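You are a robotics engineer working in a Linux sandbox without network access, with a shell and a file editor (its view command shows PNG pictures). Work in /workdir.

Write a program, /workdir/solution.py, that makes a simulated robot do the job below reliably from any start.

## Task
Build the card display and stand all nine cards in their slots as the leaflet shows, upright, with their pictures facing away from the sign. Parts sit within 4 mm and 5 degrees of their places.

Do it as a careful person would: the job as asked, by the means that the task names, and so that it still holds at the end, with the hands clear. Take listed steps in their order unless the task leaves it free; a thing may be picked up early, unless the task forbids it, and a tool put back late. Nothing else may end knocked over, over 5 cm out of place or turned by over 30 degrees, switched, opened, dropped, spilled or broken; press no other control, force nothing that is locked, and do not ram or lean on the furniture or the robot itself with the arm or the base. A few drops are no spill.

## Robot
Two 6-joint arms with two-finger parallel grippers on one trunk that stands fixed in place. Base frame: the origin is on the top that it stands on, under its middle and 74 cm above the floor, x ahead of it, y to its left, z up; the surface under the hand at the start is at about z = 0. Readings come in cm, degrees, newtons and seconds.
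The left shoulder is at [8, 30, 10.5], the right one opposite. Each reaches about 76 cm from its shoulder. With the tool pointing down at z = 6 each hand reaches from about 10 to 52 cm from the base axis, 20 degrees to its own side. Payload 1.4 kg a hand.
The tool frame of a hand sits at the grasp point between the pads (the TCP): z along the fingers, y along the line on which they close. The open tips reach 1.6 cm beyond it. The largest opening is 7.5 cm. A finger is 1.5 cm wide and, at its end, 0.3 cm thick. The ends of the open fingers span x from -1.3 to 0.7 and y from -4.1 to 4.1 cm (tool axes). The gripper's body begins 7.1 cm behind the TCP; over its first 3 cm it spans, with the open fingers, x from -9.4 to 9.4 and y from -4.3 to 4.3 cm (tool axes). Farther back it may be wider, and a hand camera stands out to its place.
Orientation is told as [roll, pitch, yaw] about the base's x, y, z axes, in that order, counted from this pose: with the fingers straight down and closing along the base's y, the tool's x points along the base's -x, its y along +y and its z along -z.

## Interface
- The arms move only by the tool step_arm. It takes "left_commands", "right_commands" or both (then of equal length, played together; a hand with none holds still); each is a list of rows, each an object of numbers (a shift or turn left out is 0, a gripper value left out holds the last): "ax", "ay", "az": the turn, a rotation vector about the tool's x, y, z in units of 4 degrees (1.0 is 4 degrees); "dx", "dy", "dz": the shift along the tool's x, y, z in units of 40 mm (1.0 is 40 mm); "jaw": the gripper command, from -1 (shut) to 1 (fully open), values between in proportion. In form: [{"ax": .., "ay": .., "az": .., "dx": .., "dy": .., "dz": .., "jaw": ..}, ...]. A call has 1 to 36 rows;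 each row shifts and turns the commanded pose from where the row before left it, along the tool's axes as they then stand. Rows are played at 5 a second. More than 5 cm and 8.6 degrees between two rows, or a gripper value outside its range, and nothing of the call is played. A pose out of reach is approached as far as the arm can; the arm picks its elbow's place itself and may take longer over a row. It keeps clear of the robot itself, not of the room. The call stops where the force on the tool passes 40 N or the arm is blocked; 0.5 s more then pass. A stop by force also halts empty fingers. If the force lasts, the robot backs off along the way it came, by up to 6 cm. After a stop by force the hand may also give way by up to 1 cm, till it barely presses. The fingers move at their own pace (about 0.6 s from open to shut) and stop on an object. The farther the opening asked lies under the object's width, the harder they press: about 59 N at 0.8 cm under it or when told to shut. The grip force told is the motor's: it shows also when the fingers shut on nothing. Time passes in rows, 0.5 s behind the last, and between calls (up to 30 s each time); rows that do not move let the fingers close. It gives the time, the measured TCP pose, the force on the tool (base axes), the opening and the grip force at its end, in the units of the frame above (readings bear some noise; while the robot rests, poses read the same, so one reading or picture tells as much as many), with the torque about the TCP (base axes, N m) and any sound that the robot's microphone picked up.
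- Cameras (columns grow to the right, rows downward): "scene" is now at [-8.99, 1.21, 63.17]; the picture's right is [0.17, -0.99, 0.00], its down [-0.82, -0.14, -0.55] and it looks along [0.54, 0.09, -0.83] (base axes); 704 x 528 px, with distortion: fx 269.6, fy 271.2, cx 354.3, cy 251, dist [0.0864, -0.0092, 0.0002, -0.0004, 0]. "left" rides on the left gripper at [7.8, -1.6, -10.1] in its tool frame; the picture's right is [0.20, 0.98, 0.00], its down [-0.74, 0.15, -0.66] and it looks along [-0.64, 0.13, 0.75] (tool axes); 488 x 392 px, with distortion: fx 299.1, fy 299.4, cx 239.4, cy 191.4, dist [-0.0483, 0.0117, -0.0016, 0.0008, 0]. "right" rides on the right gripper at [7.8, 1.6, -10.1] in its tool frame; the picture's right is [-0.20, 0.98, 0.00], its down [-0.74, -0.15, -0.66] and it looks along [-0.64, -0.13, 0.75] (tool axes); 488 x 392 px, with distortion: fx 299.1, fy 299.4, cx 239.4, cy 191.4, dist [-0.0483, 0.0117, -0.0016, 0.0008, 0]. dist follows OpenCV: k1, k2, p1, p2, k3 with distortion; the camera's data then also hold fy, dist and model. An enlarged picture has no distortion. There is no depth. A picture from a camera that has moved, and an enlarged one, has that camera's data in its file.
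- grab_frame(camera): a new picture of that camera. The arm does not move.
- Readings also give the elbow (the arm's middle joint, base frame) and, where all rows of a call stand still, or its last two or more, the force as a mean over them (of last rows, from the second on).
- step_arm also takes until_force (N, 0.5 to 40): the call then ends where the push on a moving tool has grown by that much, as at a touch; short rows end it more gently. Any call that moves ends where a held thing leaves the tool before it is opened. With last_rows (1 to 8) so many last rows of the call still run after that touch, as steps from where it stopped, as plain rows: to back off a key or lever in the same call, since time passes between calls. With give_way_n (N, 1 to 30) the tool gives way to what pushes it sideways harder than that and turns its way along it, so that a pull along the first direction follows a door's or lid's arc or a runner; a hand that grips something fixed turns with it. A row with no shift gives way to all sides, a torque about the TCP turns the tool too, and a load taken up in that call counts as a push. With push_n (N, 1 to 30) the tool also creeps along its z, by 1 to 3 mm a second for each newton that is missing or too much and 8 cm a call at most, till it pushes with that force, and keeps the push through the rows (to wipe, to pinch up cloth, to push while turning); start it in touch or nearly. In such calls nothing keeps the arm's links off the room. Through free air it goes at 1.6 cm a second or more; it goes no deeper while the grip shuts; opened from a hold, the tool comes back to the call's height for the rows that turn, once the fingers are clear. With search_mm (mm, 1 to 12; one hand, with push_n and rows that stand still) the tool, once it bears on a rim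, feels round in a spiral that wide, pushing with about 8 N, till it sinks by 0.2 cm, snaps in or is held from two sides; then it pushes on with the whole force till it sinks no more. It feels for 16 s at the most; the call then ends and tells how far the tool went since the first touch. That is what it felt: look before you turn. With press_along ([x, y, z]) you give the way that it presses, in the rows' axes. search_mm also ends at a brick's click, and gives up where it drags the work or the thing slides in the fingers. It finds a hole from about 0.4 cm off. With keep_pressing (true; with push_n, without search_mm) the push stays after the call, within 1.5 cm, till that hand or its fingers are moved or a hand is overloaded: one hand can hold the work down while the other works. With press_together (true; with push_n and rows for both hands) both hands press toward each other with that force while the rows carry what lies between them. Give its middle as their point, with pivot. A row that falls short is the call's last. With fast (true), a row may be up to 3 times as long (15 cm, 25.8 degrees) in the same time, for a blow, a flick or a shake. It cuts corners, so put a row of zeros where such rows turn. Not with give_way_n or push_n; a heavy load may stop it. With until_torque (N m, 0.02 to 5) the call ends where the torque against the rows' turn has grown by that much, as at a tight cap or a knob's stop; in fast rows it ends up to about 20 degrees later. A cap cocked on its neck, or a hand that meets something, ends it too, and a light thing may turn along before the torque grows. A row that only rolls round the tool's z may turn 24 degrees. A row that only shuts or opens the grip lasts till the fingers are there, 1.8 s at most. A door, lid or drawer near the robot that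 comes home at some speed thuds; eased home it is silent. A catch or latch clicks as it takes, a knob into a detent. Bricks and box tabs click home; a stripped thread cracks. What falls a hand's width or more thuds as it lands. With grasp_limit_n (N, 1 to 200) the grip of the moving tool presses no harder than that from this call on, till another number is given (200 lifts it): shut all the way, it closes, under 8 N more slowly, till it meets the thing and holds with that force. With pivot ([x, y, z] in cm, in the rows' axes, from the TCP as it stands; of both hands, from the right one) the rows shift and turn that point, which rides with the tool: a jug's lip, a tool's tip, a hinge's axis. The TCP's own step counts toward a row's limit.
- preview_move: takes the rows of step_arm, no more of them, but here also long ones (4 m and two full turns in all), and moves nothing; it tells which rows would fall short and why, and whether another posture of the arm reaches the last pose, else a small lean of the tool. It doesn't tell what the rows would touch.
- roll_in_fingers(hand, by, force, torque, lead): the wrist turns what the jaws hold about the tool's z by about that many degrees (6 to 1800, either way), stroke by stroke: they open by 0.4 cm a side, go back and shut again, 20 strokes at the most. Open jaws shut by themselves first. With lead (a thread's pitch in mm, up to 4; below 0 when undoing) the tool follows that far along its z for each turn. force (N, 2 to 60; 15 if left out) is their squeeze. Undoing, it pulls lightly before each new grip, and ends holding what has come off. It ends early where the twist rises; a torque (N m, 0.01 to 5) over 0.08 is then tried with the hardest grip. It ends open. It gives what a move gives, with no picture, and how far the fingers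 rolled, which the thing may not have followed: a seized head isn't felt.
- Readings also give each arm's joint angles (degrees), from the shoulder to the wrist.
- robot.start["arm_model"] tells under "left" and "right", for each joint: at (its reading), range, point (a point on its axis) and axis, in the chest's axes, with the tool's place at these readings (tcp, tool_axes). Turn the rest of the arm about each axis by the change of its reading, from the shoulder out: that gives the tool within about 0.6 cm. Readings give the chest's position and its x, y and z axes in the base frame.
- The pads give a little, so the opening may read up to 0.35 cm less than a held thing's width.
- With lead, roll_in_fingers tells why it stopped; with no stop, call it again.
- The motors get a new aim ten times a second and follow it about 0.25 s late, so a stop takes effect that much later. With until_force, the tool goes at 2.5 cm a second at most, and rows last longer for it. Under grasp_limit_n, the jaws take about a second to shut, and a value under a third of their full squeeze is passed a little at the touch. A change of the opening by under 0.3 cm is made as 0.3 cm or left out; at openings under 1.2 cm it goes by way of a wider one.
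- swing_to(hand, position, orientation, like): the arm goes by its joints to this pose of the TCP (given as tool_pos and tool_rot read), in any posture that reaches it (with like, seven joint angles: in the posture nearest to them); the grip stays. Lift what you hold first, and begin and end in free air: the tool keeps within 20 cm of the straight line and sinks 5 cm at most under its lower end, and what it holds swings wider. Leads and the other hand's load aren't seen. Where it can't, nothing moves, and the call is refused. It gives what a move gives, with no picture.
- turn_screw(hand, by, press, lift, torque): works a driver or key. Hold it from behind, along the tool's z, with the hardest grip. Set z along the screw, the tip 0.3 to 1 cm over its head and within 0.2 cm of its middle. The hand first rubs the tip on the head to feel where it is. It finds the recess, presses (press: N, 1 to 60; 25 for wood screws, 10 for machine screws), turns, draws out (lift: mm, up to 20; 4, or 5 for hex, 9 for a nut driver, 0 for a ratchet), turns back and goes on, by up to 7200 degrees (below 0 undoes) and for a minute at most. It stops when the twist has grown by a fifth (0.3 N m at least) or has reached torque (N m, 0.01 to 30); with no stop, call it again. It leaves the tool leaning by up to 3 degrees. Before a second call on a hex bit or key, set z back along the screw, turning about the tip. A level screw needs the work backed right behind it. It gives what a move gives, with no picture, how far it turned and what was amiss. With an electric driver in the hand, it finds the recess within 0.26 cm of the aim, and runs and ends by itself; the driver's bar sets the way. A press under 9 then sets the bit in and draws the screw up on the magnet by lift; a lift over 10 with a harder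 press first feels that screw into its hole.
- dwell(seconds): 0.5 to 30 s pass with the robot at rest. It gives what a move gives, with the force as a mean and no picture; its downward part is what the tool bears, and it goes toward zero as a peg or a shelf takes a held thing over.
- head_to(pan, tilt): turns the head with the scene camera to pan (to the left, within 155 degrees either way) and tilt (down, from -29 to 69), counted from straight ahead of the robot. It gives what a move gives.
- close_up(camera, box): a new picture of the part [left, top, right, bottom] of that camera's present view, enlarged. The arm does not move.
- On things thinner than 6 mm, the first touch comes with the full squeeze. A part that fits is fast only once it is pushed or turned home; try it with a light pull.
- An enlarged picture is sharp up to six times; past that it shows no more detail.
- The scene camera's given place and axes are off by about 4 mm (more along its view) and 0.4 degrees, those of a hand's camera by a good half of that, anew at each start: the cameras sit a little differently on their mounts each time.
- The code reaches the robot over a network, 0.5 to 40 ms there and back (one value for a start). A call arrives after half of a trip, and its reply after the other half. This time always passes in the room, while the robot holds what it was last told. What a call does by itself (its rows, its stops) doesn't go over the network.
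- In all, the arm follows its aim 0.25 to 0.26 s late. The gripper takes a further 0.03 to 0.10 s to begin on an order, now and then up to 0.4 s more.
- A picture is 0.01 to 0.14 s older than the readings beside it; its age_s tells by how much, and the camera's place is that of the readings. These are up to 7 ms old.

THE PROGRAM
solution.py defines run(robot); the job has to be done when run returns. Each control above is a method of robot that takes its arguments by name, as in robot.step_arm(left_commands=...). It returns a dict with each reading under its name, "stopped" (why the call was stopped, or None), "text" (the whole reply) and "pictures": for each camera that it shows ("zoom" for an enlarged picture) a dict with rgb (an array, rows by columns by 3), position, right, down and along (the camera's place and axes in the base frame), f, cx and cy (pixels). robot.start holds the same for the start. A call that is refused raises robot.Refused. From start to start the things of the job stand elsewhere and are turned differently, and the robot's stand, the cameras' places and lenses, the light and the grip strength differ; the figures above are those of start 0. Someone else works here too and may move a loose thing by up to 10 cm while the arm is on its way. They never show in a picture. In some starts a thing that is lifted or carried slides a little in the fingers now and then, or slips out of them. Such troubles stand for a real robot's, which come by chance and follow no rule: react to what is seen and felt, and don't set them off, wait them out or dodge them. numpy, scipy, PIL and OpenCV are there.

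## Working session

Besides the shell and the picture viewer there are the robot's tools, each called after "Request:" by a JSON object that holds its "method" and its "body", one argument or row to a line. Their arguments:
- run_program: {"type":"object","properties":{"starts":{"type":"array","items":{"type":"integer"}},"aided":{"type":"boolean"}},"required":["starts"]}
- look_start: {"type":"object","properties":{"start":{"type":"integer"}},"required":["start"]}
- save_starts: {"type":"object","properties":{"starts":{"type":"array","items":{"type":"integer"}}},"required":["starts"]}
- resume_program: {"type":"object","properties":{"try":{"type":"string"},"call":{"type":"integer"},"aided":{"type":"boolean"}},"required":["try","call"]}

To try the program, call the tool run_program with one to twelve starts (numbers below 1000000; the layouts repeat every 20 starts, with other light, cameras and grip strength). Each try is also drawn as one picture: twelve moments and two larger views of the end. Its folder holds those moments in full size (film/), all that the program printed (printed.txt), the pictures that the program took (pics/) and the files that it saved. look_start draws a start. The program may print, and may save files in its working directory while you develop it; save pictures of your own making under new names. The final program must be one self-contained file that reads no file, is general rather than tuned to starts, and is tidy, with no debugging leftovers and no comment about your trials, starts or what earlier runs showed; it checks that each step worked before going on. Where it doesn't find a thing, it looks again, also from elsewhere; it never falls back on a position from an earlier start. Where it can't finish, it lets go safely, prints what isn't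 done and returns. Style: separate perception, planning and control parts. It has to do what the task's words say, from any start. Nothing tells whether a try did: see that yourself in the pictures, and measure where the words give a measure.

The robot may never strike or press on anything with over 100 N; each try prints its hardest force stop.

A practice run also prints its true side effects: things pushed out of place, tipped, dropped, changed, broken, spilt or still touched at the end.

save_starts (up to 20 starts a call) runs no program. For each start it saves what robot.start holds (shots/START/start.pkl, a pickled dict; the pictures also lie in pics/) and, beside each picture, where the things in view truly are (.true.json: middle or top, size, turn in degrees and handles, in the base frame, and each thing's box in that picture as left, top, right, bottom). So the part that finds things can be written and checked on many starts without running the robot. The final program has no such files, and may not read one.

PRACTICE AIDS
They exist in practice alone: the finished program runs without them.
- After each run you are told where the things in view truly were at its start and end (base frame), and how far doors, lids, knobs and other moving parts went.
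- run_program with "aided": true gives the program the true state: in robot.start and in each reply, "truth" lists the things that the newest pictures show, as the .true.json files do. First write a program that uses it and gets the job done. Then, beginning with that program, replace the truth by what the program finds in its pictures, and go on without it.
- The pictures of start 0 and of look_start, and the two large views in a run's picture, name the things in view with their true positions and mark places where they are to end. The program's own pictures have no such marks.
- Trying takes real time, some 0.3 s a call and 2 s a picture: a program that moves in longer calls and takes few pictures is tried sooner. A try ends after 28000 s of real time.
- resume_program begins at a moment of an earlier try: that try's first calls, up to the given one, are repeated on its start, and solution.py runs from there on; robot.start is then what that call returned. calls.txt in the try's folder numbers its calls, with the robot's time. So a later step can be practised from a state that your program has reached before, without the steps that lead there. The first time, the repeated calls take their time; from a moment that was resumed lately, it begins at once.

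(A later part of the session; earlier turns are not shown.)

```bash
cd /workdir; cat src/40_perception.py
```

```text
# ======================================================================================
# Perception
# ======================================================================================

def spread(tilt, yaw, across, up):
    """Standard deviations of a pose: degrees about x and y, and z; cm along x and y, and z."""
    return np.array([tilt * DEG, tilt * DEG, yaw * DEG, across, across, up])


class Frame:
    """A pose relative to a parent, with six unknowns in the filter."""

    def __init__(self, world, name, parent, local, shape=None):
        self.name, self.parent, self.local, self.shape = name, parent, local, shape
        self.known = True
        self.depth = 0.0        # how deep a part stands in what holds it
        self.width = 0.0        # how thick it is where it was last gripped
        self.unknowns = slice(6 * len(world.frames), 6 * len(world.frames) + 6)
        world.frames.append(self)

    def pose(self):
        return self.parent.pose() @ self.local if self.parent else self.local

    def twists(self):
        """The world twist that each unknown gives to this frame."""
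        return adjoint(self.pose())

    def nudge(self, change):
        self.local = self.local @ pose(change[3:], change[:3])

    def lineage(self):
        return [self] + (self.parent.lineage() if self.parent else [])


class Joints(Frame):
    """Six errors of an arm's joint readings. Several of these add up in one arm."""

    def __init__(self, world, name, parent, arm):
        super().__init__(world, name, parent, np.zeros(6))
        self.arm = arm

    def pose(self):
        return self.arm.true_tool(self.arm.joints)

    def twists(self):
        _, points, axes = self.arm.chain.links(self.arm.joints + self.arm.offsets())
        return adjoint(self.arm.mount.pose()) @ np.vstack([axes.T, np.cross(points, axes).T]) * DEG

    def nudge(self, change):
        self.local = self.local + change


class ArmModel:
    """Where an arm truly is, given its readings."""

    def __init__(self, world, start, hand):
        self.world, self.hand, self.chain = world, hand, Chain(start, hand)
        read = read_pose(start[hand + "_tool_pos"], start[hand + "_tool_rot"])
        self.joints, self.opening = self.chain.solve(read), OPEN
        self.given_camera = inverse(read) @ camera_pose(start["pictures"][hand])
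        self.lens, self.balance = Lens(start["pictures"][hand]), np.ones(3)
        self.links = link_balls(np.sign(self.given_camera[1, 3]))
        self.mount = world.add(hand + " mount", None, np.eye(4), spread(0.5, 0.01, 1.8, 0.8))
        self.zeros = Joints(world, hand + " zeros", self.mount, self)
        self.tool = Joints(world, hand + " play", self.zeros, self)
        world.doubt(self.zeros, np.array([1, 1, 1.2, 3.5, 3, 3]))
        world.doubt(self.tool, JOINT_PLAY)
        self.camera = world.add(hand + " camera", self.tool, self.given_camera, spread(0.2, 0.2, 0.17, 0.3))

    def offsets(self):
        return self.zeros.local + self.tool.local

    def true_tool(self, joints):
        return self.mount.local @ self.chain.tool(joints + self.offsets())

    def solve(self, tool):
        """The readings that bring the tool truly to this pose."""
        return self.chain.solve(inverse(self.mount.local) @ tool) - self.offsets()

    def held(self):
        return next((frame for frame in self.world.frames if frame.shape and frame.parent is self.tool), None)

    def load(self):
        """Points on what the arm carries, in its tool's frame."""
        part = self.held()
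        return transform(part.local, part.shape.skin) if part else None

    def moved_to(self, joints):
        """The part of the error that changes with posture is forgotten as the arm moves on."""
        way = np.abs(joints - self.joints).max()
        self.joints = joints
        if way > 0.15:
            keep = 0.97 * np.exp(-way / 30)
            self.tool.local = self.tool.local * keep
            self.world.fade(self.tool, keep, JOINT_PLAY)

    def balls(self, joints, opening):
        """Balls (x, y, z, radius) in the world that cover the arm; the fingers' come last."""
        frames = self.chain.links(joints + self.offsets())[0]
        parts = self.links + [finger_balls(opening)]
        centres = np.concatenate([transform(self.mount.local @ frame, part[:, :3])
                                  for frame, part in zip(frames + frames[-1:], parts)], -2)
        return centres, np.concatenate(parts)[:, 3]

    def finger_planes(self):
        """The fingers and the plate behind them as convex solids in the tool frame."""
        solids = []
        for side in (-1, 1):
            corners = [(x, side * (self.opening / 2 + out), z) for z, *edges in FINGER_OUTLINE[::5]
                       for x in edges for out in (0, finger_thickness(z))]
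            solids.append(np.unique(ConvexHull(corners).equations.round(6), axis=0))
        plate = [(x, y, z) for x in (-9.6, 1.5) for y in (-7, 7) for z in (-10, -6.4)]
        return solids + [np.unique(ConvexHull(plate).equations.round(6), axis=0)]


JOINT_PLAY = np.array([0.06, 0.08, 0.1, 0.12, 0.12, 0.15])
MOST_FRAMES = 32


class World:
    """All frames, and one covariance over their unknowns."""

    def __init__(self, start):
        self.frames = []
        self.covariance = np.zeros((6 * MOST_FRAMES, 6 * MOST_FRAMES))
        self.arms = {hand: ArmModel(self, start, hand) for hand in ("left", "right")}

    def add(self, name, parent, local, deviations, shape=None):
        frame = Frame(self, name, parent, local, shape)
        self.doubt(frame, deviations)
        return frame

    def things(self):
        return [frame for frame in self.frames if frame.shape and all(member.known for member in frame.lineage())]

    def roots(self):
        """The things that stand on the table or are held."""
        return [thing for thing in self.things() if not (thing.parent and thing.parent.shape)]

    def family(self, root):
        return [frame for frame in self.frames if frame.shape and frame.known | (frame is root) and root in frame.lineage()]

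    def doubt(self, frame, deviations):
        """Forget what was learnt about a frame."""
        self.fade(frame, 0.0, deviations)

    def fade(self, frame, keep, deviations):
        self.covariance[frame.unknowns] *= keep
        self.covariance[:, frame.unknowns] *= keep
        self.loosen(frame, deviations * np.sqrt(1 - keep * keep))

    def loosen(self, frame, deviations, about=np.eye(4)):
        """Allow for a motion that was not seen, along and about the axes of a pose within the frame."""
        modes = adjoint(about) * deviations
        self.covariance[frame.unknowns, frame.unknowns] += modes @ modes.T

    def attach(self, frame, parent, local, deviations):
        frame.parent, frame.local = parent, local
        self.doubt(frame, deviations)

    def twists(self, frame):
        result = np.zeros((6, len(self.covariance)))
        for member in frame.lineage():
            result[:, member.unknowns] = member.twists()
        return result

    def errors(self, frame, reference, where, tolerances):
        """Rows that turn the unknowns into a frame's error relative to another, at a pose and in tolerances."""
        return adjoint(inverse(where)) @ (self.twists(frame) - self.twists(reference)) / tolerances[:, None]

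    def doubt_of(self, errors):
        """The standard deviation of these errors in the worst direction."""
        return np.sqrt(np.linalg.eigvalsh(errors @ self.covariance @ errors.T)[-1])

    def snapshot(self):
        return [frame.local for frame in self.frames], self.covariance.copy()

    def restore(self, snapshot, change=None):
        for frame, local in zip(self.frames, snapshot[0]):
            frame.local = local
            if change is not None:
                frame.nudge(change[frame.unknowns])
        self.covariance = snapshot[1].copy()

    def boxes(self, things):
        """The things' boxes, as world poses and half sizes."""
        return (np.concatenate([thing.pose() @ thing.shape.boxes for thing in things] + [np.zeros((0, 4, 4))]),
                np.concatenate([thing.shape.halves for thing in things] + [np.zeros((0, 3))]))


def camera_pose(picture):
    result = from_axes(*(np.array(picture[key], float) for key in ("right", "down", "along", "position")))
    return pose(result[:3, 3], turn_of(result))


class Lens:
    def __init__(self, picture):
        self.focal = np.array([picture["f"], picture.get("fy", picture["f"])])
        self.centre = np.array([picture["cx"], picture["cy"]])
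        self.distortion = np.array(picture.get("dist", np.zeros(5)))
        self.size = np.array(picture["rgb"].shape[1::-1])

    def project(self, points):
        """Pixels of points in the camera's frame; far outside for those behind it."""
        depth = points[..., 2:]
        flat = np.where(depth > 1, points[..., :2] / np.maximum(depth, 1), 9.0)
        k1, k2, p1, p2, _ = self.distortion
        x, y = flat[..., 0], flat[..., 1]
        r2 = np.minimum(x * x + y * y, 2.0)
        gain = 1 + r2 * (k1 + r2 * k2)
        bent = np.stack([x * gain + 2 * p1 * x * y + p2 * (r2 + 2 * x * x),
                         y * gain + 2 * p2 * x * y + p1 * (r2 + 2 * y * y)], -1)
        return self.centre + self.focal * bent

    def inside(self, pixels, border=3):
        return np.all((pixels > border) & (pixels < self.size - 1 - border), -1)


def chroma(rgb):
    """Colour apart from brightness."""
    rgb = np.asarray(rgb, np.float32) + 8
    total = rgb.sum(-1)
    return np.stack([(rgb[..., 0] - rgb[..., 1]) / total, (rgb[..., 1] - rgb[..., 2]) / total], -1)


def likeness(rgb, paints):
    """From 0 to 1: how much these colours look like the paints with these numbers."""
    wanted = np.array(list(COLOURS.values()), np.float32)[paints]
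    reference = chroma(wanted)
    tolerance = 0.035 + 0.22 * np.linalg.norm(reference, axis=-1)
    off = np.linalg.norm(chroma(rgb) - reference, axis=-1) / tolerance
    brighter = np.log((rgb.sum(-1) + 24) / (wanted.sum(-1) + 24))
    return np.exp(-0.5 * (off ** 2 + (np.maximum(np.abs(brighter + 0.1) - 0.5, 0) / 0.25) ** 2))


SHARPEST, MOST_ZOOM = 0.033, 6.0       # the shapes are not exact enough for fewer cm to a pixel


class Sight(Lens):
    """What a hand camera would show of these points, enlarged as far as they allow."""

    def __init__(self, arm, points=None):
        lens, self.camera, self.box = arm.lens, arm.camera, None
        self.focal, self.centre, self.distortion, self.size = lens.focal, lens.centre, lens.distortion, lens.size
        if points is None:
            return
        seen = transform(inverse(arm.camera.pose()), points)
        pixels = np.clip(lens.project(seen), 0, lens.size - 1)
        zoom = min((lens.size / (np.ptp(pixels, axis=0) * 1.15 + 16)).min(), MOST_ZOOM,
                   seen[:, 2].mean() / lens.focal[0] / SHARPEST)
        if zoom > 1.2:
            half = lens.size / zoom / 2
            middle = np.clip((pixels.min(0) + pixels.max(0)) / 2, half, lens.size - half)
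            self.box = [int(edge) for edge in np.r_[middle - half, middle + half]]
            self.focal, self.centre = lens.focal * zoom, (lens.centre - self.box[:2]) * zoom


class View(Lens):
    """One picture of a hand camera."""

    def __init__(self, world, arm, picture):
        super().__init__(picture)
        self.camera = arm.camera
        self.rgb = cv2.GaussianBlur(picture["rgb"].astype(np.float32), (0, 0), 0.7) * np.float32(arm.balance)
        pixels = np.stack(np.meshgrid(*(np.arange(4, size + 8, 8) for size in self.size), indexing="ij"), -1)
        rays = np.c_[(pixels.reshape(-1, 2) - self.centre) / self.focal, np.ones(pixels.size // 2)]
        self.rays, self.cells = rays, pixels.shape[:2]
        self.blocked = hidden_by_arms(world, self.camera, transform(self.camera.pose(), 40 * rays)).reshape(self.cells)

    def covered_by(self, world, things):
        camera, (poses, halves) = self.camera.pose(), world.boxes(things)
        far = transform(camera, 200 * self.rays)
        return hidden_by_boxes(camera[:3, 3], far, poses, halves + 0.3).any(1).reshape(self.cells)

    def shows(self, pixels, covered=False):
        cells = (np.clip(pixels, 0, self.size - 1) / 8).astype(int)
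        return self.inside(pixels) & ~(self.blocked | covered)[cells[..., 0], cells[..., 1]]

    def colours(self, pixels):
        if not pixels.size:
            return np.zeros(pixels.shape[:-1] + (3,), np.float32)
        pixels = np.clip(pixels, -9, 2000).astype(np.float32)
        return cv2.remap(self.rgb, pixels[..., 0], pixels[..., 1], cv2.INTER_LINEAR, borderMode=cv2.BORDER_REPLICATE)


def hidden_by_boxes(eye, points, poses, halves):
    """For each point and box: does the box lie between the eye and the point?"""
    to_box = inverse(poses)
    origin, way = transform(to_box, eye[None]), (points - eye) @ np.swapaxes(to_box[:, :3, :3], 1, 2)
    way = np.where(np.abs(way) < 1e-9, 1e-9, way)
    a, b = (-halves[:, None] - origin) / way, (halves[:, None] - origin) / way
    near, far = np.minimum(a, b).max(-1), np.maximum(a, b).min(-1)
    return ((near < far) & (near < 1) & (far > 0)).T


def hidden_by_planes(eye, points, planes, margin):
    height, rate = planes[:, :3] @ eye + planes[:, 3] - margin, (points - eye) @ planes[:, :3].T
    crossing = -height / np.where(np.abs(rate) < 1e-9, 1e-9, rate)
    near, far = np.where(rate < 0, crossing, 0).max(1), np.where(rate >= 0, crossing, 1).min(1)
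    return near < np.minimum(far, 1)


def hidden_by_balls(eye, points, centres, radii):
    way = points - eye
    length = np.linalg.norm(way, axis=1, keepdims=True)
    along = np.clip(way / length @ (centres - eye).T, 0, length)
    across = np.sum((centres - eye) ** 2, 1) - 2 * along * (way / length @ (centres - eye).T) + along ** 2
    return (across < radii ** 2).any(1)


def hidden_by_arms(world, camera, points):
    eye, hidden = camera.pose()[:3, 3], np.zeros(len(points), bool)
    for arm in world.arms.values():
        to_tool = inverse(arm.tool.pose())
        for planes in arm.finger_planes()[:3 if camera is arm.camera else 2]:
            hidden |= hidden_by_planes(transform(to_tool, eye[None])[0], transform(to_tool, points), planes, 0.2)
        centres, radii = arm.balls(arm.joints, arm.opening)
        count = 6 + 8 + 4 if camera is arm.camera else sum(map(len, arm.links))
        hidden |= hidden_by_balls(eye, points, centres[:count], radii[:count] + 0.2)
    return hidden


def outline_edges(shape, eye):
    """The edges of a shape, and the outlines of its round pieces as seen from the eye."""
    edges = [shape.edges]
    for x, y, bottom, top, radius, top_radius in shape.tubes:
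        towards = (eye - (x, y, 0)) * (1, 1, 0)
        share = min(radius / np.linalg.norm(towards), 0.9)
        for side in (-1, 1):
            out = share * unit(towards) + side * np.sqrt(1 - share ** 2) * np.cross(Z, unit(towards))
            a, b = (x, y, bottom) + radius * out, (x, y, top) + top_radius * out
            edges.append(np.r_[a, b, unit(out + 0.05 * unit(towards)), unit(out - 0.05 * unit(towards)),
                               PAINTS.index(shape.paint), -1, 1][None])
    return np.vstack(edges)


class Samples:
    """Points on the edges that a view should show, each with a direction across its edge.

    That direction points into the part along an outline, and to the brighter face along a
    crease or the rim of a hole (signed). Pixels, rates and weights are filled in by place().
    """

    def __init__(self, world, view, things, spacing):
        self.view, self.things = view, things
        camera = view.camera.pose()
        rows = [self.on_thing(thing, camera, spacing) for thing in things]
        self.owner = np.repeat(np.arange(len(things)), [len(row) for row in rows])
        self.rows = np.vstack(rows)
        self.place(world)
        keep = view.inside(self.pixels) & ~hidden_by_arms(world, view.camera, self.points)
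        blockers = world.things()
        poses, halves = world.boxes(blockers)
        box_owner = np.repeat(np.arange(len(blockers)), [len(b.shape.boxes) for b in blockers])
        owner = np.array([blockers.index(thing) for thing in things])[self.owner[keep]]
        own = owner[:, None] == box_owner
        nearer = self.points[keep] + 0.3 * unit(camera[:3, 3] - self.points[keep])
        keep[keep] = ~((hidden_by_boxes(camera[:3, 3], self.lifted[keep], poses, halves) & own)
                       | (hidden_by_boxes(camera[:3, 3], nearer, poses, halves + 0.06) & ~own)).any(1)
        self.rows, self.owner = self.rows[keep], self.owner[keep]
        self.paint, self.signed, self.weight = self.rows[:, 12].astype(int), self.rows[:, 13] > 0, self.rows[:, 14]
        self.place(world)

    def on_thing(self, thing, camera, spacing):
        to_camera = inverse(camera) @ thing.pose()
        eye = inverse(to_camera)[:3, 3]
        edges = outline_edges(thing.shape, eye)
        edges = edges[edges[:, 14] > 0]
        depth = np.maximum(transform(to_camera, (edges[:, :3] + edges[:, 3:6]) / 2)[:, 2], 6)
        sight = unit(eye - (edges[:, :3] + edges[:, 3:6]) / 2)
        pixels = np.linalg.norm(np.cross(edges[:, 3:6] - edges[:, :3], sight), axis=1) * self.view.focal[0] / depth
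        counts = np.where(pixels > 3, np.ceil(pixels / np.maximum(spacing, np.sqrt(pixels) / 2)), 0).astype(int)
        share = np.concatenate([(np.arange(count) + 0.5) / count for count in counts] + [[]])
        edges = np.repeat(edges, counts, 0)
        a, b, face, other, paint, hole, weight = np.split(edges, [3, 6, 9, 12, 13, 14], 1)
        points = a + share[:, None] * (b - a)
        sight = unit(eye - points)
        facing, other_facing = (np.sum(sight * f, 1, keepdims=True) for f in (face, other))
        crease = (np.minimum(facing, other_facing) > 0.05) & (hole == 0)
        up = thing.pose()[2, :3]
        brighter = (face - other) @ up[:, None]
        signed = (crease & (np.abs(brighter) > 0.6)) | (hole == 1)
        shaded = np.where((brighter > 0) | (hole > 0), other, face)
        inward = np.where(crease | (hole > 0), -shaded, -unit(face + other))
        weight = weight * np.where(crease & ~signed, 0.3, 1.0)
        seen = np.where(hole > 0, facing > 0.15, np.maximum(facing, other_facing) > 0)[:, 0]
        lift = np.where(hole > 0, 0.02 * face, np.where(hole < 0, 0.14, 0.02) * (face + other))
        return np.c_[points, unit(b - a), inward, lift, paint, signed, weight][seen]

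    def place(self, world):
        """Where the samples fall in the picture, and how the unknowns shift them across their edges."""
        poses = np.array([thing.pose() for thing in self.things])[self.owner]
        self.points, along, inward, lift = (np.einsum("nij,nj->ni", poses[:, :3, :3], self.rows[:, k:k + 3])
                                            for k in (0, 3, 6, 9))
        self.points += poses[:, :3, 3]
        self.lifted = self.points + lift
        to_camera = inverse(self.view.camera.pose())
        self.pixels = self.view.project(transform(to_camera, self.points))
        slopes = np.stack([self.view.project(transform(to_camera, self.points + 0.01 * axis)) - self.pixels
                           for axis in (X, Y, Z)], -1) / 0.01
        self.along = unit(np.einsum("nij,nj->ni", slopes, along))
        across = self.along[:, ::-1] * (1, -1)
        self.across = across * np.where(np.einsum("ni,nij,nj->n", across, slopes, inward) < 0, -1, 1)[:, None]
        gradient = np.einsum("ni,nij->nj", self.across, slopes)
        self.per_twist = np.c_[np.cross(self.points, gradient), gradient]

    def rates(self, world):
        camera = world.twists(self.view.camera)
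        result = np.zeros((len(self.rows), camera.shape[1]))
        for number, thing in enumerate(self.things):
            result[self.owner == number] = self.per_twist[self.owner == number] @ (world.twists(thing) - camera)
        return result

    def profiles(self, reach, step):
        """Offsets across the edges, the contrast there, and how much it looks like the edge sought."""
        extra = round(2 / step)
        offsets = np.arange(-round(reach / step) - extra, round(reach / step) + extra + 1) * step
        track = self.pixels[:, None] + offsets[:, None] * self.across[:, None]
        colours = sum(self.view.colours(track + k * self.along[:, None]) for k in (-1.2, 0, 1.2)) / 3
        half = extra // 2
        inner, outer = colours[:, extra + half:-extra + half], colours[:, extra - half:-extra - half]
        change = inner - outer
        contrast = np.where(self.signed[:, None], change.mean(-1), np.sqrt((change ** 2).mean(-1)))
        level = np.sqrt((inner + outer).mean(-1) / 2 + 20)
        match = likeness(colours[:, 2 * extra:], self.paint[:, None])
        strength = np.tanh(np.maximum(contrast, 0) / (1.3 * level)) * (0.3 + 0.7 * match)
        return offsets[extra:-extra], contrast, strength * self.view.inside(track[:, extra:-extra], 1)

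    def candidates(self, reach):
        """For each sample the edges nearby, to a fraction of a pixel, and their strengths."""
        offsets, contrast, strength = self.profiles(reach, 0.5)
        before, here, after = contrast[:, :-2], contrast[:, 1:-1], contrast[:, 2:]
        peak = (here > before) & (here >= after)
        fraction = 0.5 * (before - after) / np.minimum(before - 2 * here + after, -1e-6)
        return offsets[1:-1] + 0.5 * np.where(peak, fraction, 0), np.where(peak, strength[:, 1:-1], 0)


def search_modes(samples, rates, state, reach, random):
    """Try many states, in ever closer rounds, for the one that lays the samples on edges."""
    offsets, _, strength = samples.profiles(reach, 1.0)
    chosen = random.permutation(len(rates))[:260]
    rates, strength, weight = rates[chosen], strength[chosen], samples.weight[chosen]
    rows, best = np.arange(len(chosen)), np.zeros((1, rates.shape[1]))
    for width, blur in ((0.45, 0.16), (0.25, 0.1), (0.12, 0.06), (0.06, 0.03), (0.03, 0.0), (0.015, 0.0)):
        blur = max(1.0, blur * reach)
        cone = -0.5 * np.abs(np.arange(-int(2 * blur), int(2 * blur) + 1)) / blur
        field = np.maximum(ndimage.grey_dilation(strength, structure=0.7 * cone[None]), 0) - 0.5 * strength.mean()
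        scatter = np.linalg.inv(np.eye(rates.shape[1]) / 2 + rates.T @ rates / len(rates) / (width * reach) ** 2)
        tries = np.repeat(best, 2400 // len(best), 0)
        steps = random.standard_normal(tries.shape) * random.uniform(0.15, 0.8, (len(tries), 1))
        tries = np.vstack([best, tries + steps @ np.linalg.cholesky(scatter).T])
        columns = np.clip(np.rint(tries @ rates.T - offsets[0]), 0, len(offsets) - 1).astype(int)
        score = field[rows, columns] @ weight / weight.sum() - 0.004 * np.sum((tries + state) ** 2, 1)
        best = tries[np.argsort(-score)[:12]]
    return best[0]


def refine_modes(samples, rates, state, tolerances):
    """Robust least squares on the nearest edges. Gives the step and the information gained."""
    offsets, strength = samples.candidates(2 + 2 * tolerances[0])
    rows, step = np.arange(len(rates)), np.zeros(rates.shape[1])
    trust = samples.weight * min(1.0, 70 / samples.weight.sum()) / 0.35 ** 2
    for tolerance in np.repeat(tolerances, 2):
        misses = offsets - (rates @ step)[:, None]
        merit = strength / (1 + (misses / tolerance) ** 2) ** 2
        nearest = merit.argmax(1)
        weight = trust * merit[rows, nearest]
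        information = rates.T @ (rates * weight[:, None])
        step += np.linalg.solve(information + np.eye(len(step)),
                                rates.T @ (weight * misses[rows, nearest]) - state - step)
    return step, information


class Fit:
    """How well each thing's edges were found in a view."""

    def __init__(self, samples, surprise):
        offsets, strength = samples.candidates(2.0)
        found = np.minimum((strength * (np.abs(offsets) < 1.0)).max(1, initial=0) / 0.5, 1)
        sure = samples.weight * (samples.weight > 0.4)
        self.total, self.overall = sure.sum(), (sure * found).sum() / max(sure.sum(), 1e-6)
        self.good = self.total >= 12 and self.overall > 0.55 and surprise < 6
        self.matches = {}
        for number, thing in enumerate(samples.things):
            weights = sure * ((samples.owner == number) | (thing.parent not in samples.things))
            if weights.sum() >= 12:
                self.matches[thing] = self.good * (weights @ found) / weights.sum()


def fit_view(world, view, things, seed=0):
    """Correct the world by the edges of these things in a view; leave it alone if they aren't found."""
    random, before = np.random.default_rng(seed), world.snapshot()
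    samples = Samples(world, view, things, 5.0)
    if len(samples.rows) < 12:
        return Fit(samples, 0.0)
    values, vectors = np.linalg.eigh(world.covariance)
    root = vectors * np.sqrt(np.maximum(values, 0))
    _, sizes, modes = np.linalg.svd(samples.rates(world) @ root / np.sqrt(len(samples.rows)), full_matrices=False)
    modes = root @ modes[:max(1, np.sum(sizes > 0.01))].T
    state, reach = np.zeros(modes.shape[1]), min(3.5 * np.linalg.norm(sizes), 45.0)
    while reach > 2.5:
        state += search_modes(samples, samples.rates(world) @ modes, state, reach + 2, random)
        world.restore(before, modes @ state)
        samples, reach = Samples(world, view, things, 5.0), reach / 3 if reach > 14 else 0
        if len(samples.rows) < 12:
            world.restore(before)
            return Fit(samples, 0.0)
    for tolerances in ((2.5, 1.6), (1.2, 0.8)):
        step, information = refine_modes(samples, samples.rates(world) @ modes, state, tolerances)
        state += step
        world.restore(before, modes @ state)
        samples.place(world)
    fit = Fit(samples, np.sqrt(max(state @ state - len(state), 0)))
    if fit.good:
        world.covariance -= modes @ (np.eye(len(state)) - np.linalg.inv(np.eye(len(state)) + information)) @ modes.T
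    else:
        world.restore(before)
    return fit



SEARCH_X, SEARCH_Y = np.arange(-10.0, 105.0), np.arange(-80.0, 60.0)


def colour_search(world, view, root, things, count):
    """Where on the table the colours in a view suggest these things, kept as they are about their root."""
    to_camera, to_root = inverse(view.camera.pose()), inverse(root.pose())
    spots = np.vstack([np.c_[transform(to_root @ thing.pose(), thing.shape.spots[:, :3]), thing.shape.spots[:, 3:]]
                       for thing in things])
    spots[:, 2] = np.round(spots[:, 2])
    cells = np.stack(np.meshgrid(SEARCH_X, SEARCH_Y, indexing="ij"), -1).reshape(-1, 2)
    others = [thing for thing in world.things() if thing not in things]
    covered = {paint: view.covered_by(world, [thing for thing in others
                                              if likeness(np.array(COLOURS[thing.shape.paint]), int(paint)) > 0.03])
               for paint in np.unique(spots[:, 3])}
    maps = {}
    for height, paint in np.unique(spots[:, 2:4], axis=0):
        pixels = view.project(transform(to_camera, np.c_[cells, np.full(len(cells), height)]))
        shown = view.shows(pixels, covered[paint])
        match = np.zeros(len(cells), np.float32)
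        match[shown] = likeness(view.colours(pixels[None, shown])[0], int(paint)) - 0.3
        match = cv2.dilate(match.reshape(len(SEARCH_X), -1), np.ones((2, 2))) if height > 5 else match
        maps[height, paint] = np.pad(match.reshape(len(SEARCH_X), -1), 40)
    yaws = np.arange(0, 360, 5) * DEG
    scores = np.zeros((len(yaws), len(SEARCH_X), len(SEARCH_Y)), np.float32)
    for score, yaw in zip(scores, yaws):
        steps = np.rint(transform(pose(turn=yaw * Z), spots[:, :3])[:, :2]).astype(int) + 40
        for (i, j), (height, paint, weight) in zip(steps, spots[:, 2:]):
            score += weight * maps[height, paint][i:i + len(SEARCH_X), j:j + len(SEARCH_Y)]
    scores = ndimage.gaussian_filter(scores, 0.6, mode="wrap") / (0.7 * np.maximum(spots[:, 4], 0).sum())
    peaks = np.argwhere((scores == ndimage.maximum_filter(scores, (7, 5, 5), mode="wrap")) & (scores > 0.12))
    peaks = peaks[np.argsort(-scores[tuple(peaks.T)])[:count]]
    return [(pose((SEARCH_X[i], SEARCH_Y[j], root.pose()[2, 3]), yaws[k] * Z), scores[k, i, j]) for k, i, j in peaks]


def locate(world, view, root, count=4):
    """Look for a thing that may be anywhere on the table. Gives the best fit, and the colours' best guess."""
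    things = world.family(root)
    guesses = colour_search(world, view, root, things, count)
    before, parent, known = world.snapshot(), root.parent, root.known
    root.known = True
    best, best_state, best_merit = None, None, 0.0
    for guess, score in guesses:
        if score < 0.6 * guesses[0][1]:
            break
        world.attach(root, None, guess, spread(0.7 if root.name == "leaflet" else 0.03, 3.5, 1.2, 0.03))
        fit = fit_view(world, view, things)
        merit = fit.total * (fit.overall - 0.45)
        if fit.good and fit.total > 60 and fit.overall > 0.6 and merit > best_merit:
            best, best_state, best_merit = fit, world.snapshot(), merit
        world.restore(before)
    root.parent, root.known = (None, True) if best else (parent, known)
    world.restore(best_state or before)
    return best, guesses[0][0] if guesses else None
```

```bash
cd /workdir; cat dev/x_common.py dev/x_a.py dev/tools.py dev/show.py dev/pl2.py dev/build.py; cat runs/031_start2/log.txt | tail -60
```

```text
import pickle, time, os, sys
np.set_printoptions(precision=2, suppress=True, linewidth=220)
_log=open('log.txt','w',buffering=1) if os.path.basename(os.path.dirname(os.getcwd()))=='runs' else sys.stdout
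def say(*a): print(*a,file=_log)
def overlay(world,view,things=None,s=1.5):
    im=cv2.resize(np.clip(view.rgb[:,:,::-1],0,255).astype(np.uint8),None,fx=s,fy=s,interpolation=cv2.INTER_CUBIC)
    things=things or world.things()
    if not things: return im
    sm=Samples(world,view,things,4.0)
    if len(sm.rows)==0: return im
    off,st=sm.candidates(2.0);f=(st*(np.abs(off)<1)).max(1)
    for p,k,w in zip(sm.pixels,f,sm.weight):
        cv2.circle(im,tuple(np.rint(((p+.5)*s-.5)*8).astype(int)),6,(0,255,0) if k>.4 else (0,255,255) if k>.2 else (255,0,255) if w>.4 else (255,160,0),-1,cv2.LINE_AA,3)
    return im
def state_of(b):
    w=b.world
    return dict(frames=[(f.name,w.frames.index(f.parent) if f.parent else None,f.local.copy(),f.known) for f in w.frames],cov=w.covariance.copy(),depths=[f.depth for f in w.frames],widths=[f.width for f in w.frames],places=[w.frames.index(p.part) if p.part else None for p in b.job.places] if hasattr(b,'job') else [],sags={h:(b.driver.sags[a].samples,b.driver.sags[a].weights) for h,a in w.arms.items()},
                arms={h:(a.joints.copy(),a.opening,a.balance.copy(),b.driver.commands[a].copy(),a.given_camera) for h,a in w.arms.items()})
def set_state(b,s):
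    w=b.world
    for f,(n,p,l,k) in zip(w.frames,s['frames']): f.name,f.parent,f.local,f.known=n,(None if p is None else w.frames[p]),l,k
    w.covariance=s['cov'].copy()
    for f,d in zip(w.frames,s.get('depths',[])): f.depth=d
    for f,d in zip(w.frames,s.get('widths',[])): f.width=d
    if hasattr(b,'job'):
        for p,k in zip(b.job.places,s.get('places',[])): p.part=None if k is None else w.frames[k]
    for h,v in s.get('sags',{}).items(): g=b.driver.sags[w.arms[h]]; g.samples,g.weights=v
    for h,a in w.arms.items(): a.joints,a.opening,a.balance,b.driver.commands[a],a.given_camera=s['arms'][h]
class Counted:
    def __init__(s,robot): s._r,s.n,s.start,s.Refused=robot,0,robot.start,robot.Refused
    def __getattr__(s,name):
        def call(**k):
            r=getattr(s._r,name)(**k); s.n+=1; return r
        return call
_look=Bench.look
def look(self,arm,*a,**k):
    os.makedirs('looks',exist_ok=True)
    pic=self.driver.picture; keep={}
    def picture(*a,**k):
        p=pic(*a,**k); keep['p']=p; keep['s']=state_of(self); return p
    self.driver.picture=picture
    r=_look(self,arm,*a,**k); self.driver.picture=pic
    n=self.driver.robot.n
    p=dict(keep['p']); p['rgb']=cv2.imencode('.png',p['rgb'])[1]
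    s1=state_of(self); s1['cov']=None; keep['s']['cov']=keep['s']['cov'].astype(np.float32)
    pickle.dump((arm.hand,keep['s'],s1,p),open('looks/%03d.pkl'%n,'wb'))
    say('  [%d] look'%n,arm.hand,'z%.1f'%(r[0].focal[0]/arm.lens.focal[0]),' '.join('%s %d/%.2f%s'%(g.name,f.total,f.overall,'' if f.good else 'X') for g,f in r[1].items() if f.total>5))
    return r
Bench.look=look
def checkpoint(b,name):
    b.driver.play(b.right,[b.driver.commands[b.right]])
    pickle.dump((b.driver.robot.n,state_of(b)),open('cp_%s.pkl'%name,'wb')); say('checkpoint',name,b.driver.robot.n)
def begin(robot,resume=None):
    robot=Counted(robot)
    if resume:
        run,name=resume
        robot.start=pickle.load(open(f'/workdir/runs/{run}/start.pkl','rb'))
    pickle.dump(robot.start,open('start.pkl','wb'))
    b=Bench(robot); b.job=Job(b)
    if resume:
        robot.n,s=pickle.load(open(f'/workdir/runs/{run}/cp_{name}.pkl','rb')); set_state(b,s)
    return b
def report(b):
    say([(g.name,g.local[:2,3],round(yaw_of(g.local)/DEG,1)) for g in b.fixtures])
    for a in b.world.arms.values(): say(a.hand,a.zeros.local,a.mount.local[:3,3],turn_of(a.mount.local)/DEG,(inverse(a.given_camera)@a.camera.local)[:3,3],np.sqrt(np.diag(b.world.covariance))[a.camera.unknowns][3:])
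def off_of(h,part,place):
    o=inverse(aim_for(place,h.bench.base))@part.pose(); return o[:3,3],np.round(turn_of(o)/DEG,1)
def which(robot,pattern):
    """(run, checkpoint) whose saved readings match robot.start."""
    import glob
    q=np.r_[robot.start['right_tool_pos'],robot.start['left_tool_pos']]; best=(1e9,None)
    chain={h:Chain(robot.start,h) for h in ('right','left')} if 'arm_model' in robot.start else None
    for f in glob.glob('/workdir/runs/%s/cp_*.pkl'%pattern):
        run=f.split('/')[-2]; s=pickle.load(open(f,'rb'))[1]
        chain=chain or {h:Chain(pickle.load(open(f'/workdir/runs/{run}/start.pkl','rb')),h) for h in ('right','left')}
        e=np.abs(q-np.concatenate([chain[h].tool(s['arms'][h][0])[:3,3] for h in ('right','left')])).max()
        best=min(best,(e,(run,os.path.basename(f)[3:-4])))
    say('resume',best); return best[1]
def _after(cls,name):
    f=getattr(cls,name)
    def g(self,*a,**k):
        say('>',name,'t=%.0f'%time.process_time()); r=f(self,*a,**k); b=self.bench
        if isinstance(b.driver.robot,Counted): checkpoint(b,'%s%d'%(name,b.driver.robot.n+1))
        return r
    setattr(cls,name,g)
for _c,_n in ((Hands,'take'),(Hands,'hand_over'),(Job,'fill'),(Job,'set_base'),(Job,'get_to_know')): _after(_c,_n)
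_play=Driver.play; PLAYS=[]
def play(self,arm,commands,*a,**k):
    q0,c0=arm.joints.copy(),self.commands[arm].copy()
    try: return _play(self,arm,commands,*a,**k)
    finally:
        if isinstance(self.robot,Counted):
            h=arm.held(); f=sys._getframe(1)
            pickle.dump(dict(n=self.robot.n,hand=arm.hand,by=f.f_code.co_name+'<'+f.f_back.f_code.co_name,q0=q0,c0=c0,q=arm.joints.copy(),c=np.array(commands)[-8:],held=h and h.name,sag=self.sags[arm].at(arm.joints),lead=self.lead(arm,arm.joints),force=LAST.get(arm.hand+'_contact_force'),torque=LAST.get(arm.hand+'_torque'),ja=LAST.get(arm.hand+'_joint angles'),text=LAST.get('text')),open('plays.pkl','ab'))
Driver.play=play
_note=Driver.note; LAST={}
def note(self,reply): LAST.update({k:v for k,v in reply.items() if k!='pictures'}); return _note(self,reply)
Driver.note=note


def run(robot):
    b=begin(robot,which(robot,'0[2-9][0-9]*')); j=b.job
    for k,place in enumerate(j.steps[0][::-1]):
        if not place.part: j.fill(place)
    say('cpu',time.process_time())
import sys,json,glob,pickle,os,time
_src=''.join(open(f).read() for f in sorted(glob.glob('/workdir/src/[0-9]*.py'))+['/workdir/dev/x_common.py'])
open('/tmp/sol_dev.py','w').write(_src); sys.path.insert(0,'/tmp')
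from sol_dev import *
import sol_dev
def load(f):
    c=json.load(open(f.replace('.png','.json')))
    c={k:(np.array(v) if isinstance(v,list) else v) for k,v in c.items()}
    c['rgb']=cv2.imread(f)[:,:,::-1].copy(); return c
def grid(ims,out='/workdir/view/a.png',cols=2):
    h=max(i.shape[0] for i in ims);w=max(i.shape[1] for i in ims);cols=min(cols,len(ims));rows=(len(ims)+cols-1)//cols
    S=np.zeros((rows*h,cols*w,3),np.uint8)
    for k,i in enumerate(ims):
        r,c=divmod(k,cols);S[r*h:r*h+i.shape[0],c*w:c*w+i.shape[1]]=i
    cv2.imwrite(out,S)
def rundir(r): return sorted(glob.glob(f'/workdir/runs/{r}*'))[-1]
class Dummy:
    Refused=Exception
    def __init__(s,start): s.start=start
def bench_of(run): return Bench(Dummy(pickle.load(open(rundir(run)+'/start.pkl','rb'))))
def load_look(run,n,after=True,b=None):
    b=b or bench_of(run)
    hand,s0,s1,p=pickle.load(open(rundir(run)+'/looks/%03d.pkl'%n,'rb'))
    s0['cov']=s0['cov'].astype(float); s1['cov']=s0['cov']; set_state(b,s1 if after else s0)
    p['rgb']=cv2.imdecode(p['rgb'],1); a=b.world.arms[hand]
    return b,a,View(b.world,a,p)
def looks_of(run): return sorted(int(os.path.basename(f)[:-4]) for f in glob.glob(rundir(run)+'/looks/*.pkl'))
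def raw(v,s=1): return cv2.resize(np.clip(v.rgb[:,:,::-1],0,255).astype(np.uint8),None,fx=s,fy=s,interpolation=cv2.INTER_CUBIC)
def rectify(v,frame,xr,yr,s=30,step=1):
    xs=np.arange(xr[0]*s,xr[1]*s)/s;ys=np.arange(yr[1]*s,yr[0]*s,-1)/s
    P=np.stack(np.broadcast_arrays(xs[None],ys[:,None],0),-1).reshape(-1,3)
    px=v.project(transform(inverse(v.camera.pose())@frame,P)).reshape(len(ys),len(xs),2)
    im=np.clip(v.colours(px)[:,:,::-1],0,255).astype(np.uint8).copy();im[~v.inside(px,0)]=0
    for x in np.arange(np.ceil(xr[0]/step)*step,xr[1],step):
        u=int(round((x-xr[0])*s));cv2.putText(im,'%g'%x,(u-5,10),0,.33,(255,255,0),1)
        for y in np.arange(np.ceil(yr[0]/step)*step,yr[1],step):
            w=int(round((yr[1]-y)*s));cv2.circle(im,(u,w),1,(255,0,0),-1);cv2.putText(im,'%g'%y,(0,w+4),0,.33,(255,255,0),1)
    return im
def load_cp(run,name):
    b=bench_of(run); b.job=Job(b); set_state(b,pickle.load(open(rundir(run)+'/cp_%s.pkl'%name,'rb'))[1]); return b
def binding(w,arm,q,opening,ignore=()):
    c,r=arm.balls(q[None],opening); c=c[0]; out=[]
    for t in w.things():
        if t in ignore or t.parent is arm.tool: continue
        d=box_distances(c,*w.boxes([t]))-r; out.append((round(d.min(),2),t.name,int(d.argmin())))
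    R=Room(w,arm); d=np.linalg.norm(c[6:,None]-R.rounds[:,:3],axis=-1)-r[6:,None]-R.rounds[:,3]; out.append((round(d.min(),2),'round',np.unravel_index(d.argmin(),d.shape)))
    return sorted(out,key=lambda o:o[0])[:4]
def plays(run):
    out=[]; f=open(rundir(run)+'/plays.pkl','rb')
    while True:
        try: out.append(pickle.load(f))
        except EOFError: return out
from tools import *
run,cols,s=sys.argv[1],int(sys.argv[2]),float(sys.argv[3]);ims=[];b=bench_of(run)
for n in sys.argv[4:]:
    _,a,v=load_look(run,int(n.rstrip('rb')),not n.endswith('b'),b)
    im=raw(v,s) if n.endswith('r') else overlay(b.world,v,s=s);cv2.putText(im,n+a.hand[0],(4,16),0,.55,(0,255,255),2);ims.append(im)
grid(ims,cols=cols)
from tools import *
a,b=int(sys.argv[2]),int(sys.argv[3]); B=bench_of(sys.argv[1])
for p in plays(sys.argv[1]):
    if a<=p['n']<=b:
        ch=B.world.arms[p['hand']].chain; tau=-(ch.rates(p['q']).T@(np.r_[p['torque'],p['force']]*[1,1,1,.01,.01,.01]))/DEG
        print(p['n'],p['hand'][0],p['by'][:8],'dq',np.round(p['q']-p['q0'],1),'c-q',p['c'][-1]-p['q'],'byF',tau/STIFFNESS)
import glob,sys,re
final=sys.argv[1:2]==['final']
files=sorted(glob.glob('/workdir/src/[0-9]*.py'))+([] if final else ['/workdir/dev/'+f for f in sys.argv[1:]])
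text=''.join(open(f).read() for f in files)
if final: text=''.join(l for l in text.splitlines(True) if not l.rstrip().endswith('# dbg'))
open('/workdir/solution.py','w').write(text)
compile(text,'solution.py','exec')
resume (np.float64(0.0800000000000125), ('030_start2', 'hand_over169'))
> fill t=1
plan left side 0.7 -0.36 [('right', array([0.01, 6.09, 8.44]))]
  [171] look right z1.0 green tray 27/0.86 side 60/0.94
  in hand side 0.9435088410973549 [-0.23  0.05 -0.25] [0.23 0.91 0.03]
    doubt 1.71
  [173] look right z2.1 base 36/0.56 green tray 81/0.94 side 111/0.82
    doubt 0.90
  lined up left side 0 False [0.03 0.01 2.04] [-0.7 -0.3 -0.7] doubt 1.22
   enter 0 [-0.06 -0.15  1.22] [-1.4  0.2 -0.6] [-0.12 -0.43]
   enter 4 [-0.12 -0.05  0.9 ] [-1.3  0.5 -0.7] [-0.45 -0.74]
   home 2 [-0.12 -0.11  0.04] [-1.6  0.6 -0.8] [ 0.23 -0.15]
   home 7 [-0.12  0.05 -0.18] [-1.4  0.5 -0.8] [-0.03 -0.34]
  [191] look right z1.0 base 61/0.87 green tray 18/0.85
placed left side 0.87291945492635 [-0.07  0.02  0.07] [-0.2  0.4  0. ]
checkpoint fill192 192
cpu 2.044403152
```

```bash
cd /workdir; ls runs/031_start2 runs/031_start2/looks runs/030_start2 runs/030_start2/looks; cat runs/030_start2/log.txt; cat runs/031_start2/printed.txt | head; cat runs/031_start2/calls.txt | tail -30 | cut -c1-200
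```

```text
runs/030_start2:
calls.txt
cp_fill142.pkl
cp_fill194.pkl
cp_hand_over169.pkl
cp_take152.pkl
film
film.png
log.txt
looks
pics
plays.pkl
printed.txt
solution.py
start.pkl

runs/030_start2/looks:
126.pkl
128.pkl
129.pkl
141.pkl
145.pkl
151.pkl
156.pkl
158.pkl
166.pkl
171.pkl
174.pkl
193.pkl

runs/031_start2:
calls.txt
cp_fill192.pkl
film
film.png
log.txt
looks
pics
plays.pkl
printed.txt
solution.py
start.pkl

runs/031_start2/looks:
171.pkl
173.pkl
191.pkl
resume (np.float64(0.01999999999999602), ('028_start2', 'take123'))
> fill t=0
plan right side 0.7 -0.34 [('right', array([-0.04,  5.65,  8.32]))]
  [126] look right z1.0 base 79/1.00 green tray 179/0.84 side 59/0.88
  in hand side 0.8768082715697207 [-0.07  0.02 -0.43] [ 0.09  4.16 -0.11]
    doubt 2.20
  [128] look right z1.6 base 81/0.68 green tray 161/0.96 side 79/0.93
    doubt 1.03
  [129] look right z1.3 base 92/0.70 green tray 135/0.90 side 70/0.91
    doubt 0.84
  lined up right side 0 True [ 0.08 -0.    2.04] [ 0.1 -0.   0. ] doubt 1.03
   enter 0 [ 0.05 -0.02  0.93] [0.1 0.1 0. ] [-0.58 -0.56]
   home 2 [-0.04 -0.12  0.42] [-0.5  0.5  0.1] [0.48 0.36]
   home 7 [-0.08 -0.06  0.27] [-0.5  0.6  0.2] [0.33 0.21]
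   home 12 [-0.12  0.24 -0.08] [-0.3  1.1  0.3] [-0.05 -0.12]
  [141] look right z1.0 base 177/0.70 green tray 118/0.75
placed right side 0.6178937048851689 [-0.    0.01 -0.17] [-0.2  0.   0.1]
checkpoint fill142 142
> fill t=2
plan left side 0.7 -2.33 [('left', array([ 0. , -1. ,  5.3])), ('right', array([0. , 5.5, 8.3]))]
> take t=3
  [145] look left z1.0 white tray 241/0.82
    doubt 0.34
  approach left side way 15 moved [ 0.02  0.07 -0.  ] match 0.8529310097177345
  closed 0.82 of 0.9
  [151] look left z1.0 white tray 199/0.83 side 83/0.82
  in hand side 0.8163570302078523 [ 0.1  -0.02 -0.08] [-0.49  0.34  0.27]
checkpoint take152 152
> hand_over t=3
  [156] look left z1.0 base 169/0.46X green tray 297/0.98 side 64/0.91
  in hand side 0.9057875759899616 [0.07 0.   0.11] [ 0.17 -1.09  0.07]
  [158] look right z1.0 white tray 67/0.85 side 73/0.57
    doubt 0.36
  approach right side way 20 moved [ 0.12 -0.01  0.15] match 0.5691497244247018
  closed 0.83 of 0.9
  [166] look right z1.0 side 90/0.64
  in hand side 0.6444444444444445 [-0.01 -0.01  0.39] [ 0.14 -0.8   0.06]
checkpoint hand_over169 169
  [171] look right z1.0 green tray 15/0.91 side 60/0.95
  in hand side 0.9466090440750122 [ 0.22  0.05 -0.25] [ 0.1  -0.52 -0.07]
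    doubt 1.66
  [174] look left z3.0 base 144/0.79 side 94/0.77
    doubt 0.58
  lined up left side 0 False [0.03 0.02 2.09] [ 0.1  0.2 -0.9] doubt 1.28
   enter 0 [-0.12 -0.08  1.39] [-0.3  0.8 -0.9] [-0.07 -0.15]
   enter 4 [-0.14 -0.02  1.22] [-0.3  1.2 -0.6] [-0.25 -0.32]
   enter 8 [-0.29  0.4   0.03] [ 1.3  1.6 -0.8] [-1.62 -1.32]
   home 2 [-0.26  0.26  0.15] [ 0.9  1.3 -1.1] [0.05 0.26]
   home 7 [-0.26  0.31 -0.15] [ 0.9  1.8 -1. ] [-0.26 -0.05]
  [193] look right z1.0 base 52/0.75 green tray 31/0.88
placed left side 0.7521264610382227 [-0.11  0.04  0.15] [-0.6  0.3 -0.3]
checkpoint fill194 194
cpu 4.919334565
161 326.5 s step_arm
162 327.5 s step_arm
163 328.4 s step_arm
164 333.0 s step_arm
165 333.0 s grab_frame
166 337.8 s step_arm
167 338.6 s swing_to
168 345.8 s step_arm
169 345.8 s grab_frame
170 348.5 s step_arm
171 349.1 s close_up
172 350.4 s step_arm
173 351.6 s step_arm
174 352.7 s step_arm
175 353.9 s step_arm
176 355.0 s step_arm
177 356.2 s step_arm
178 357.3 s step_arm
179 358.5 s step_arm
180 359.6 s step_arm
181 360.8 s step_arm
182 362.7 s step_arm
183 363.7 s step_arm
184 365.4 s step_arm
185 366.4 s step_arm
186 367.3 s step_arm
187 368.3 s step_arm
188 371.0 s step_arm
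189 371.1 s grab_frame
190 371.9 s step_arm
```

View /workdir/runs/031_start2/film.png

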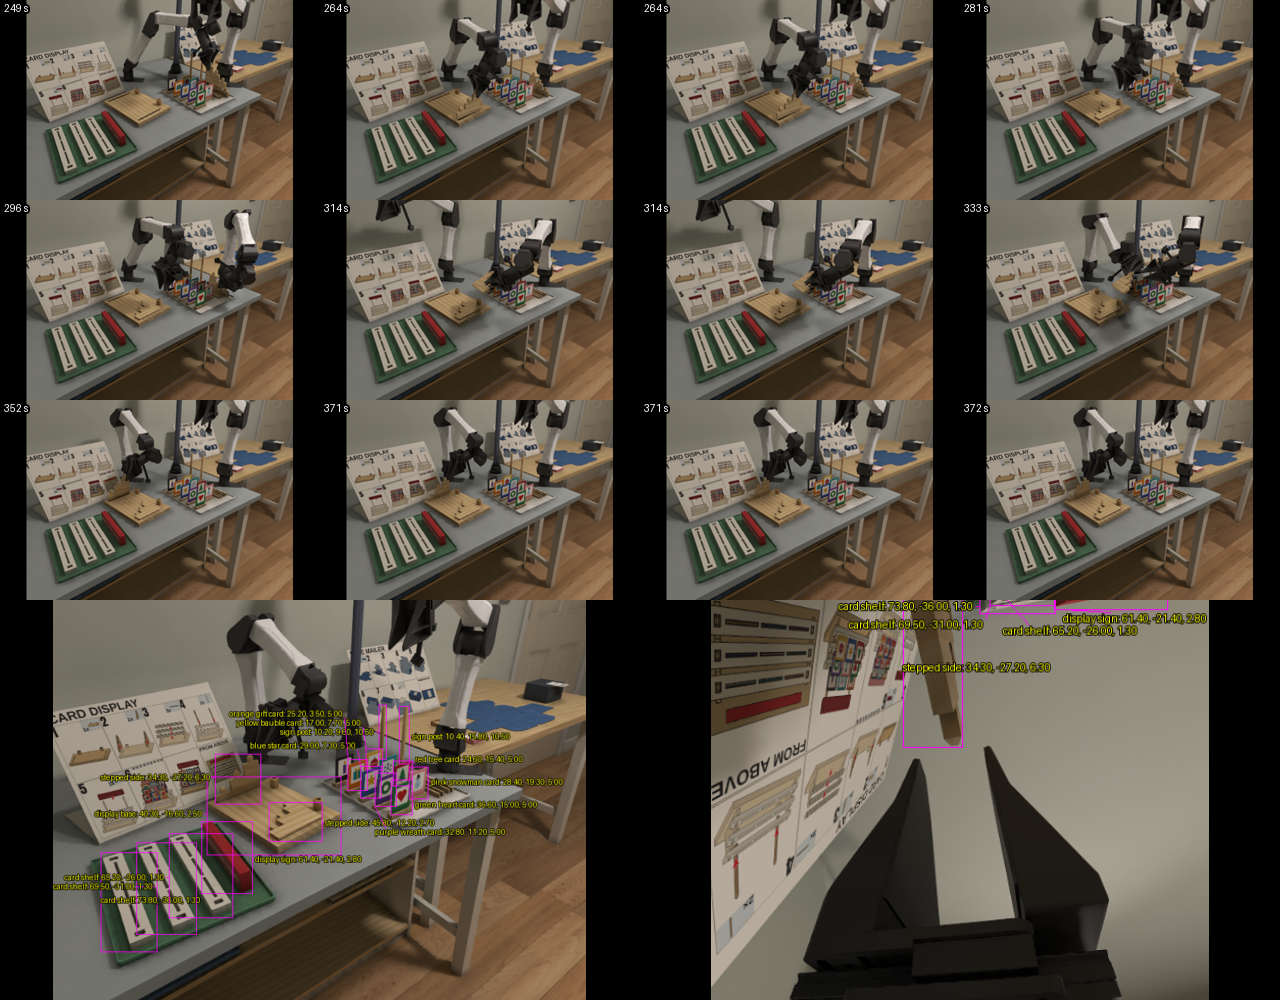

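```bash
cd /workdir; ls runs/031_start2/film runs/030_start2/film; cd dev; python3 - <<'E'
import cv2,glob,numpy as np
fs=sorted(glob.glob('/workdir/runs/031_start2/film/*'))
print(fs, cv2.imread(fs[0]).shape)
E
sed -n 120,146p /workdir/runs/031_start2/calls.txt; python3 show.py 030 2 1.3 129 141 141r 156r
```

```text
runs/030_start2/film:
00_219s.png
01_238s.png
02_258s.png
03_258s.png
04_273s.png
05_289s.png
06_305s.png
07_324s.png
08_346s.png
09_346s.png
10_364s.png
11_379s.png

runs/031_start2/film:
00_249s.png
01_264s.png
02_264s.png
03_281s.png
04_296s.png
05_314s.png
06_314s.png
07_333s.png
08_352s.png
09_371s.png
10_371s.png
11_372s.png
['/workdir/runs/031_start2/film/00_249s.png', '/workdir/runs/031_start2/film/01_264s.png', '/workdir/runs/031_start2/film/02_264s.png', '/workdir/runs/031_start2/film/03_281s.png', '/workdir/runs/031_start2/film/04_296s.png', '/workdir/runs/031_start2/film/05_314s.png', '/workdir/runs/031_start2/film/06_314s.png', '/workdir/runs/031_start2/film/07_333s.png', '/workdir/runs/031_start2/film/08_352s.png', '/workdir/runs/031_start2/film/09_371s.png', '/workdir/runs/031_start2/film/10_371s.png', '/workdir/runs/031_start2/film/11_372s.png'] (400, 640, 3)
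120 248.1 s step_arm
121 248.1 s grab_frame
122 249.1 s step_arm
123 258.0 s step_arm
124 261.3 s step_arm
125 261.4 s grab_frame
126 264.1 s step_arm
127 264.2 s close_up
128 264.6 s close_up
129 265.9 s step_arm
130 267.0 s step_arm
131 268.1 s step_arm
132 269.3 s step_arm
133 271.2 s step_arm
134 273.0 s step_arm
135 273.9 s step_arm
136 274.9 s step_arm
137 276.2 s step_arm
138 277.6 s step_arm
139 280.6 s step_arm
140 280.6 s grab_frame
141 281.4 s step_arm
142 289.6 s step_arm
143 290.3 s step_arm
144 290.4 s grab_frame
145 291.4 s step_arm
146 294.4 s step_arm
```

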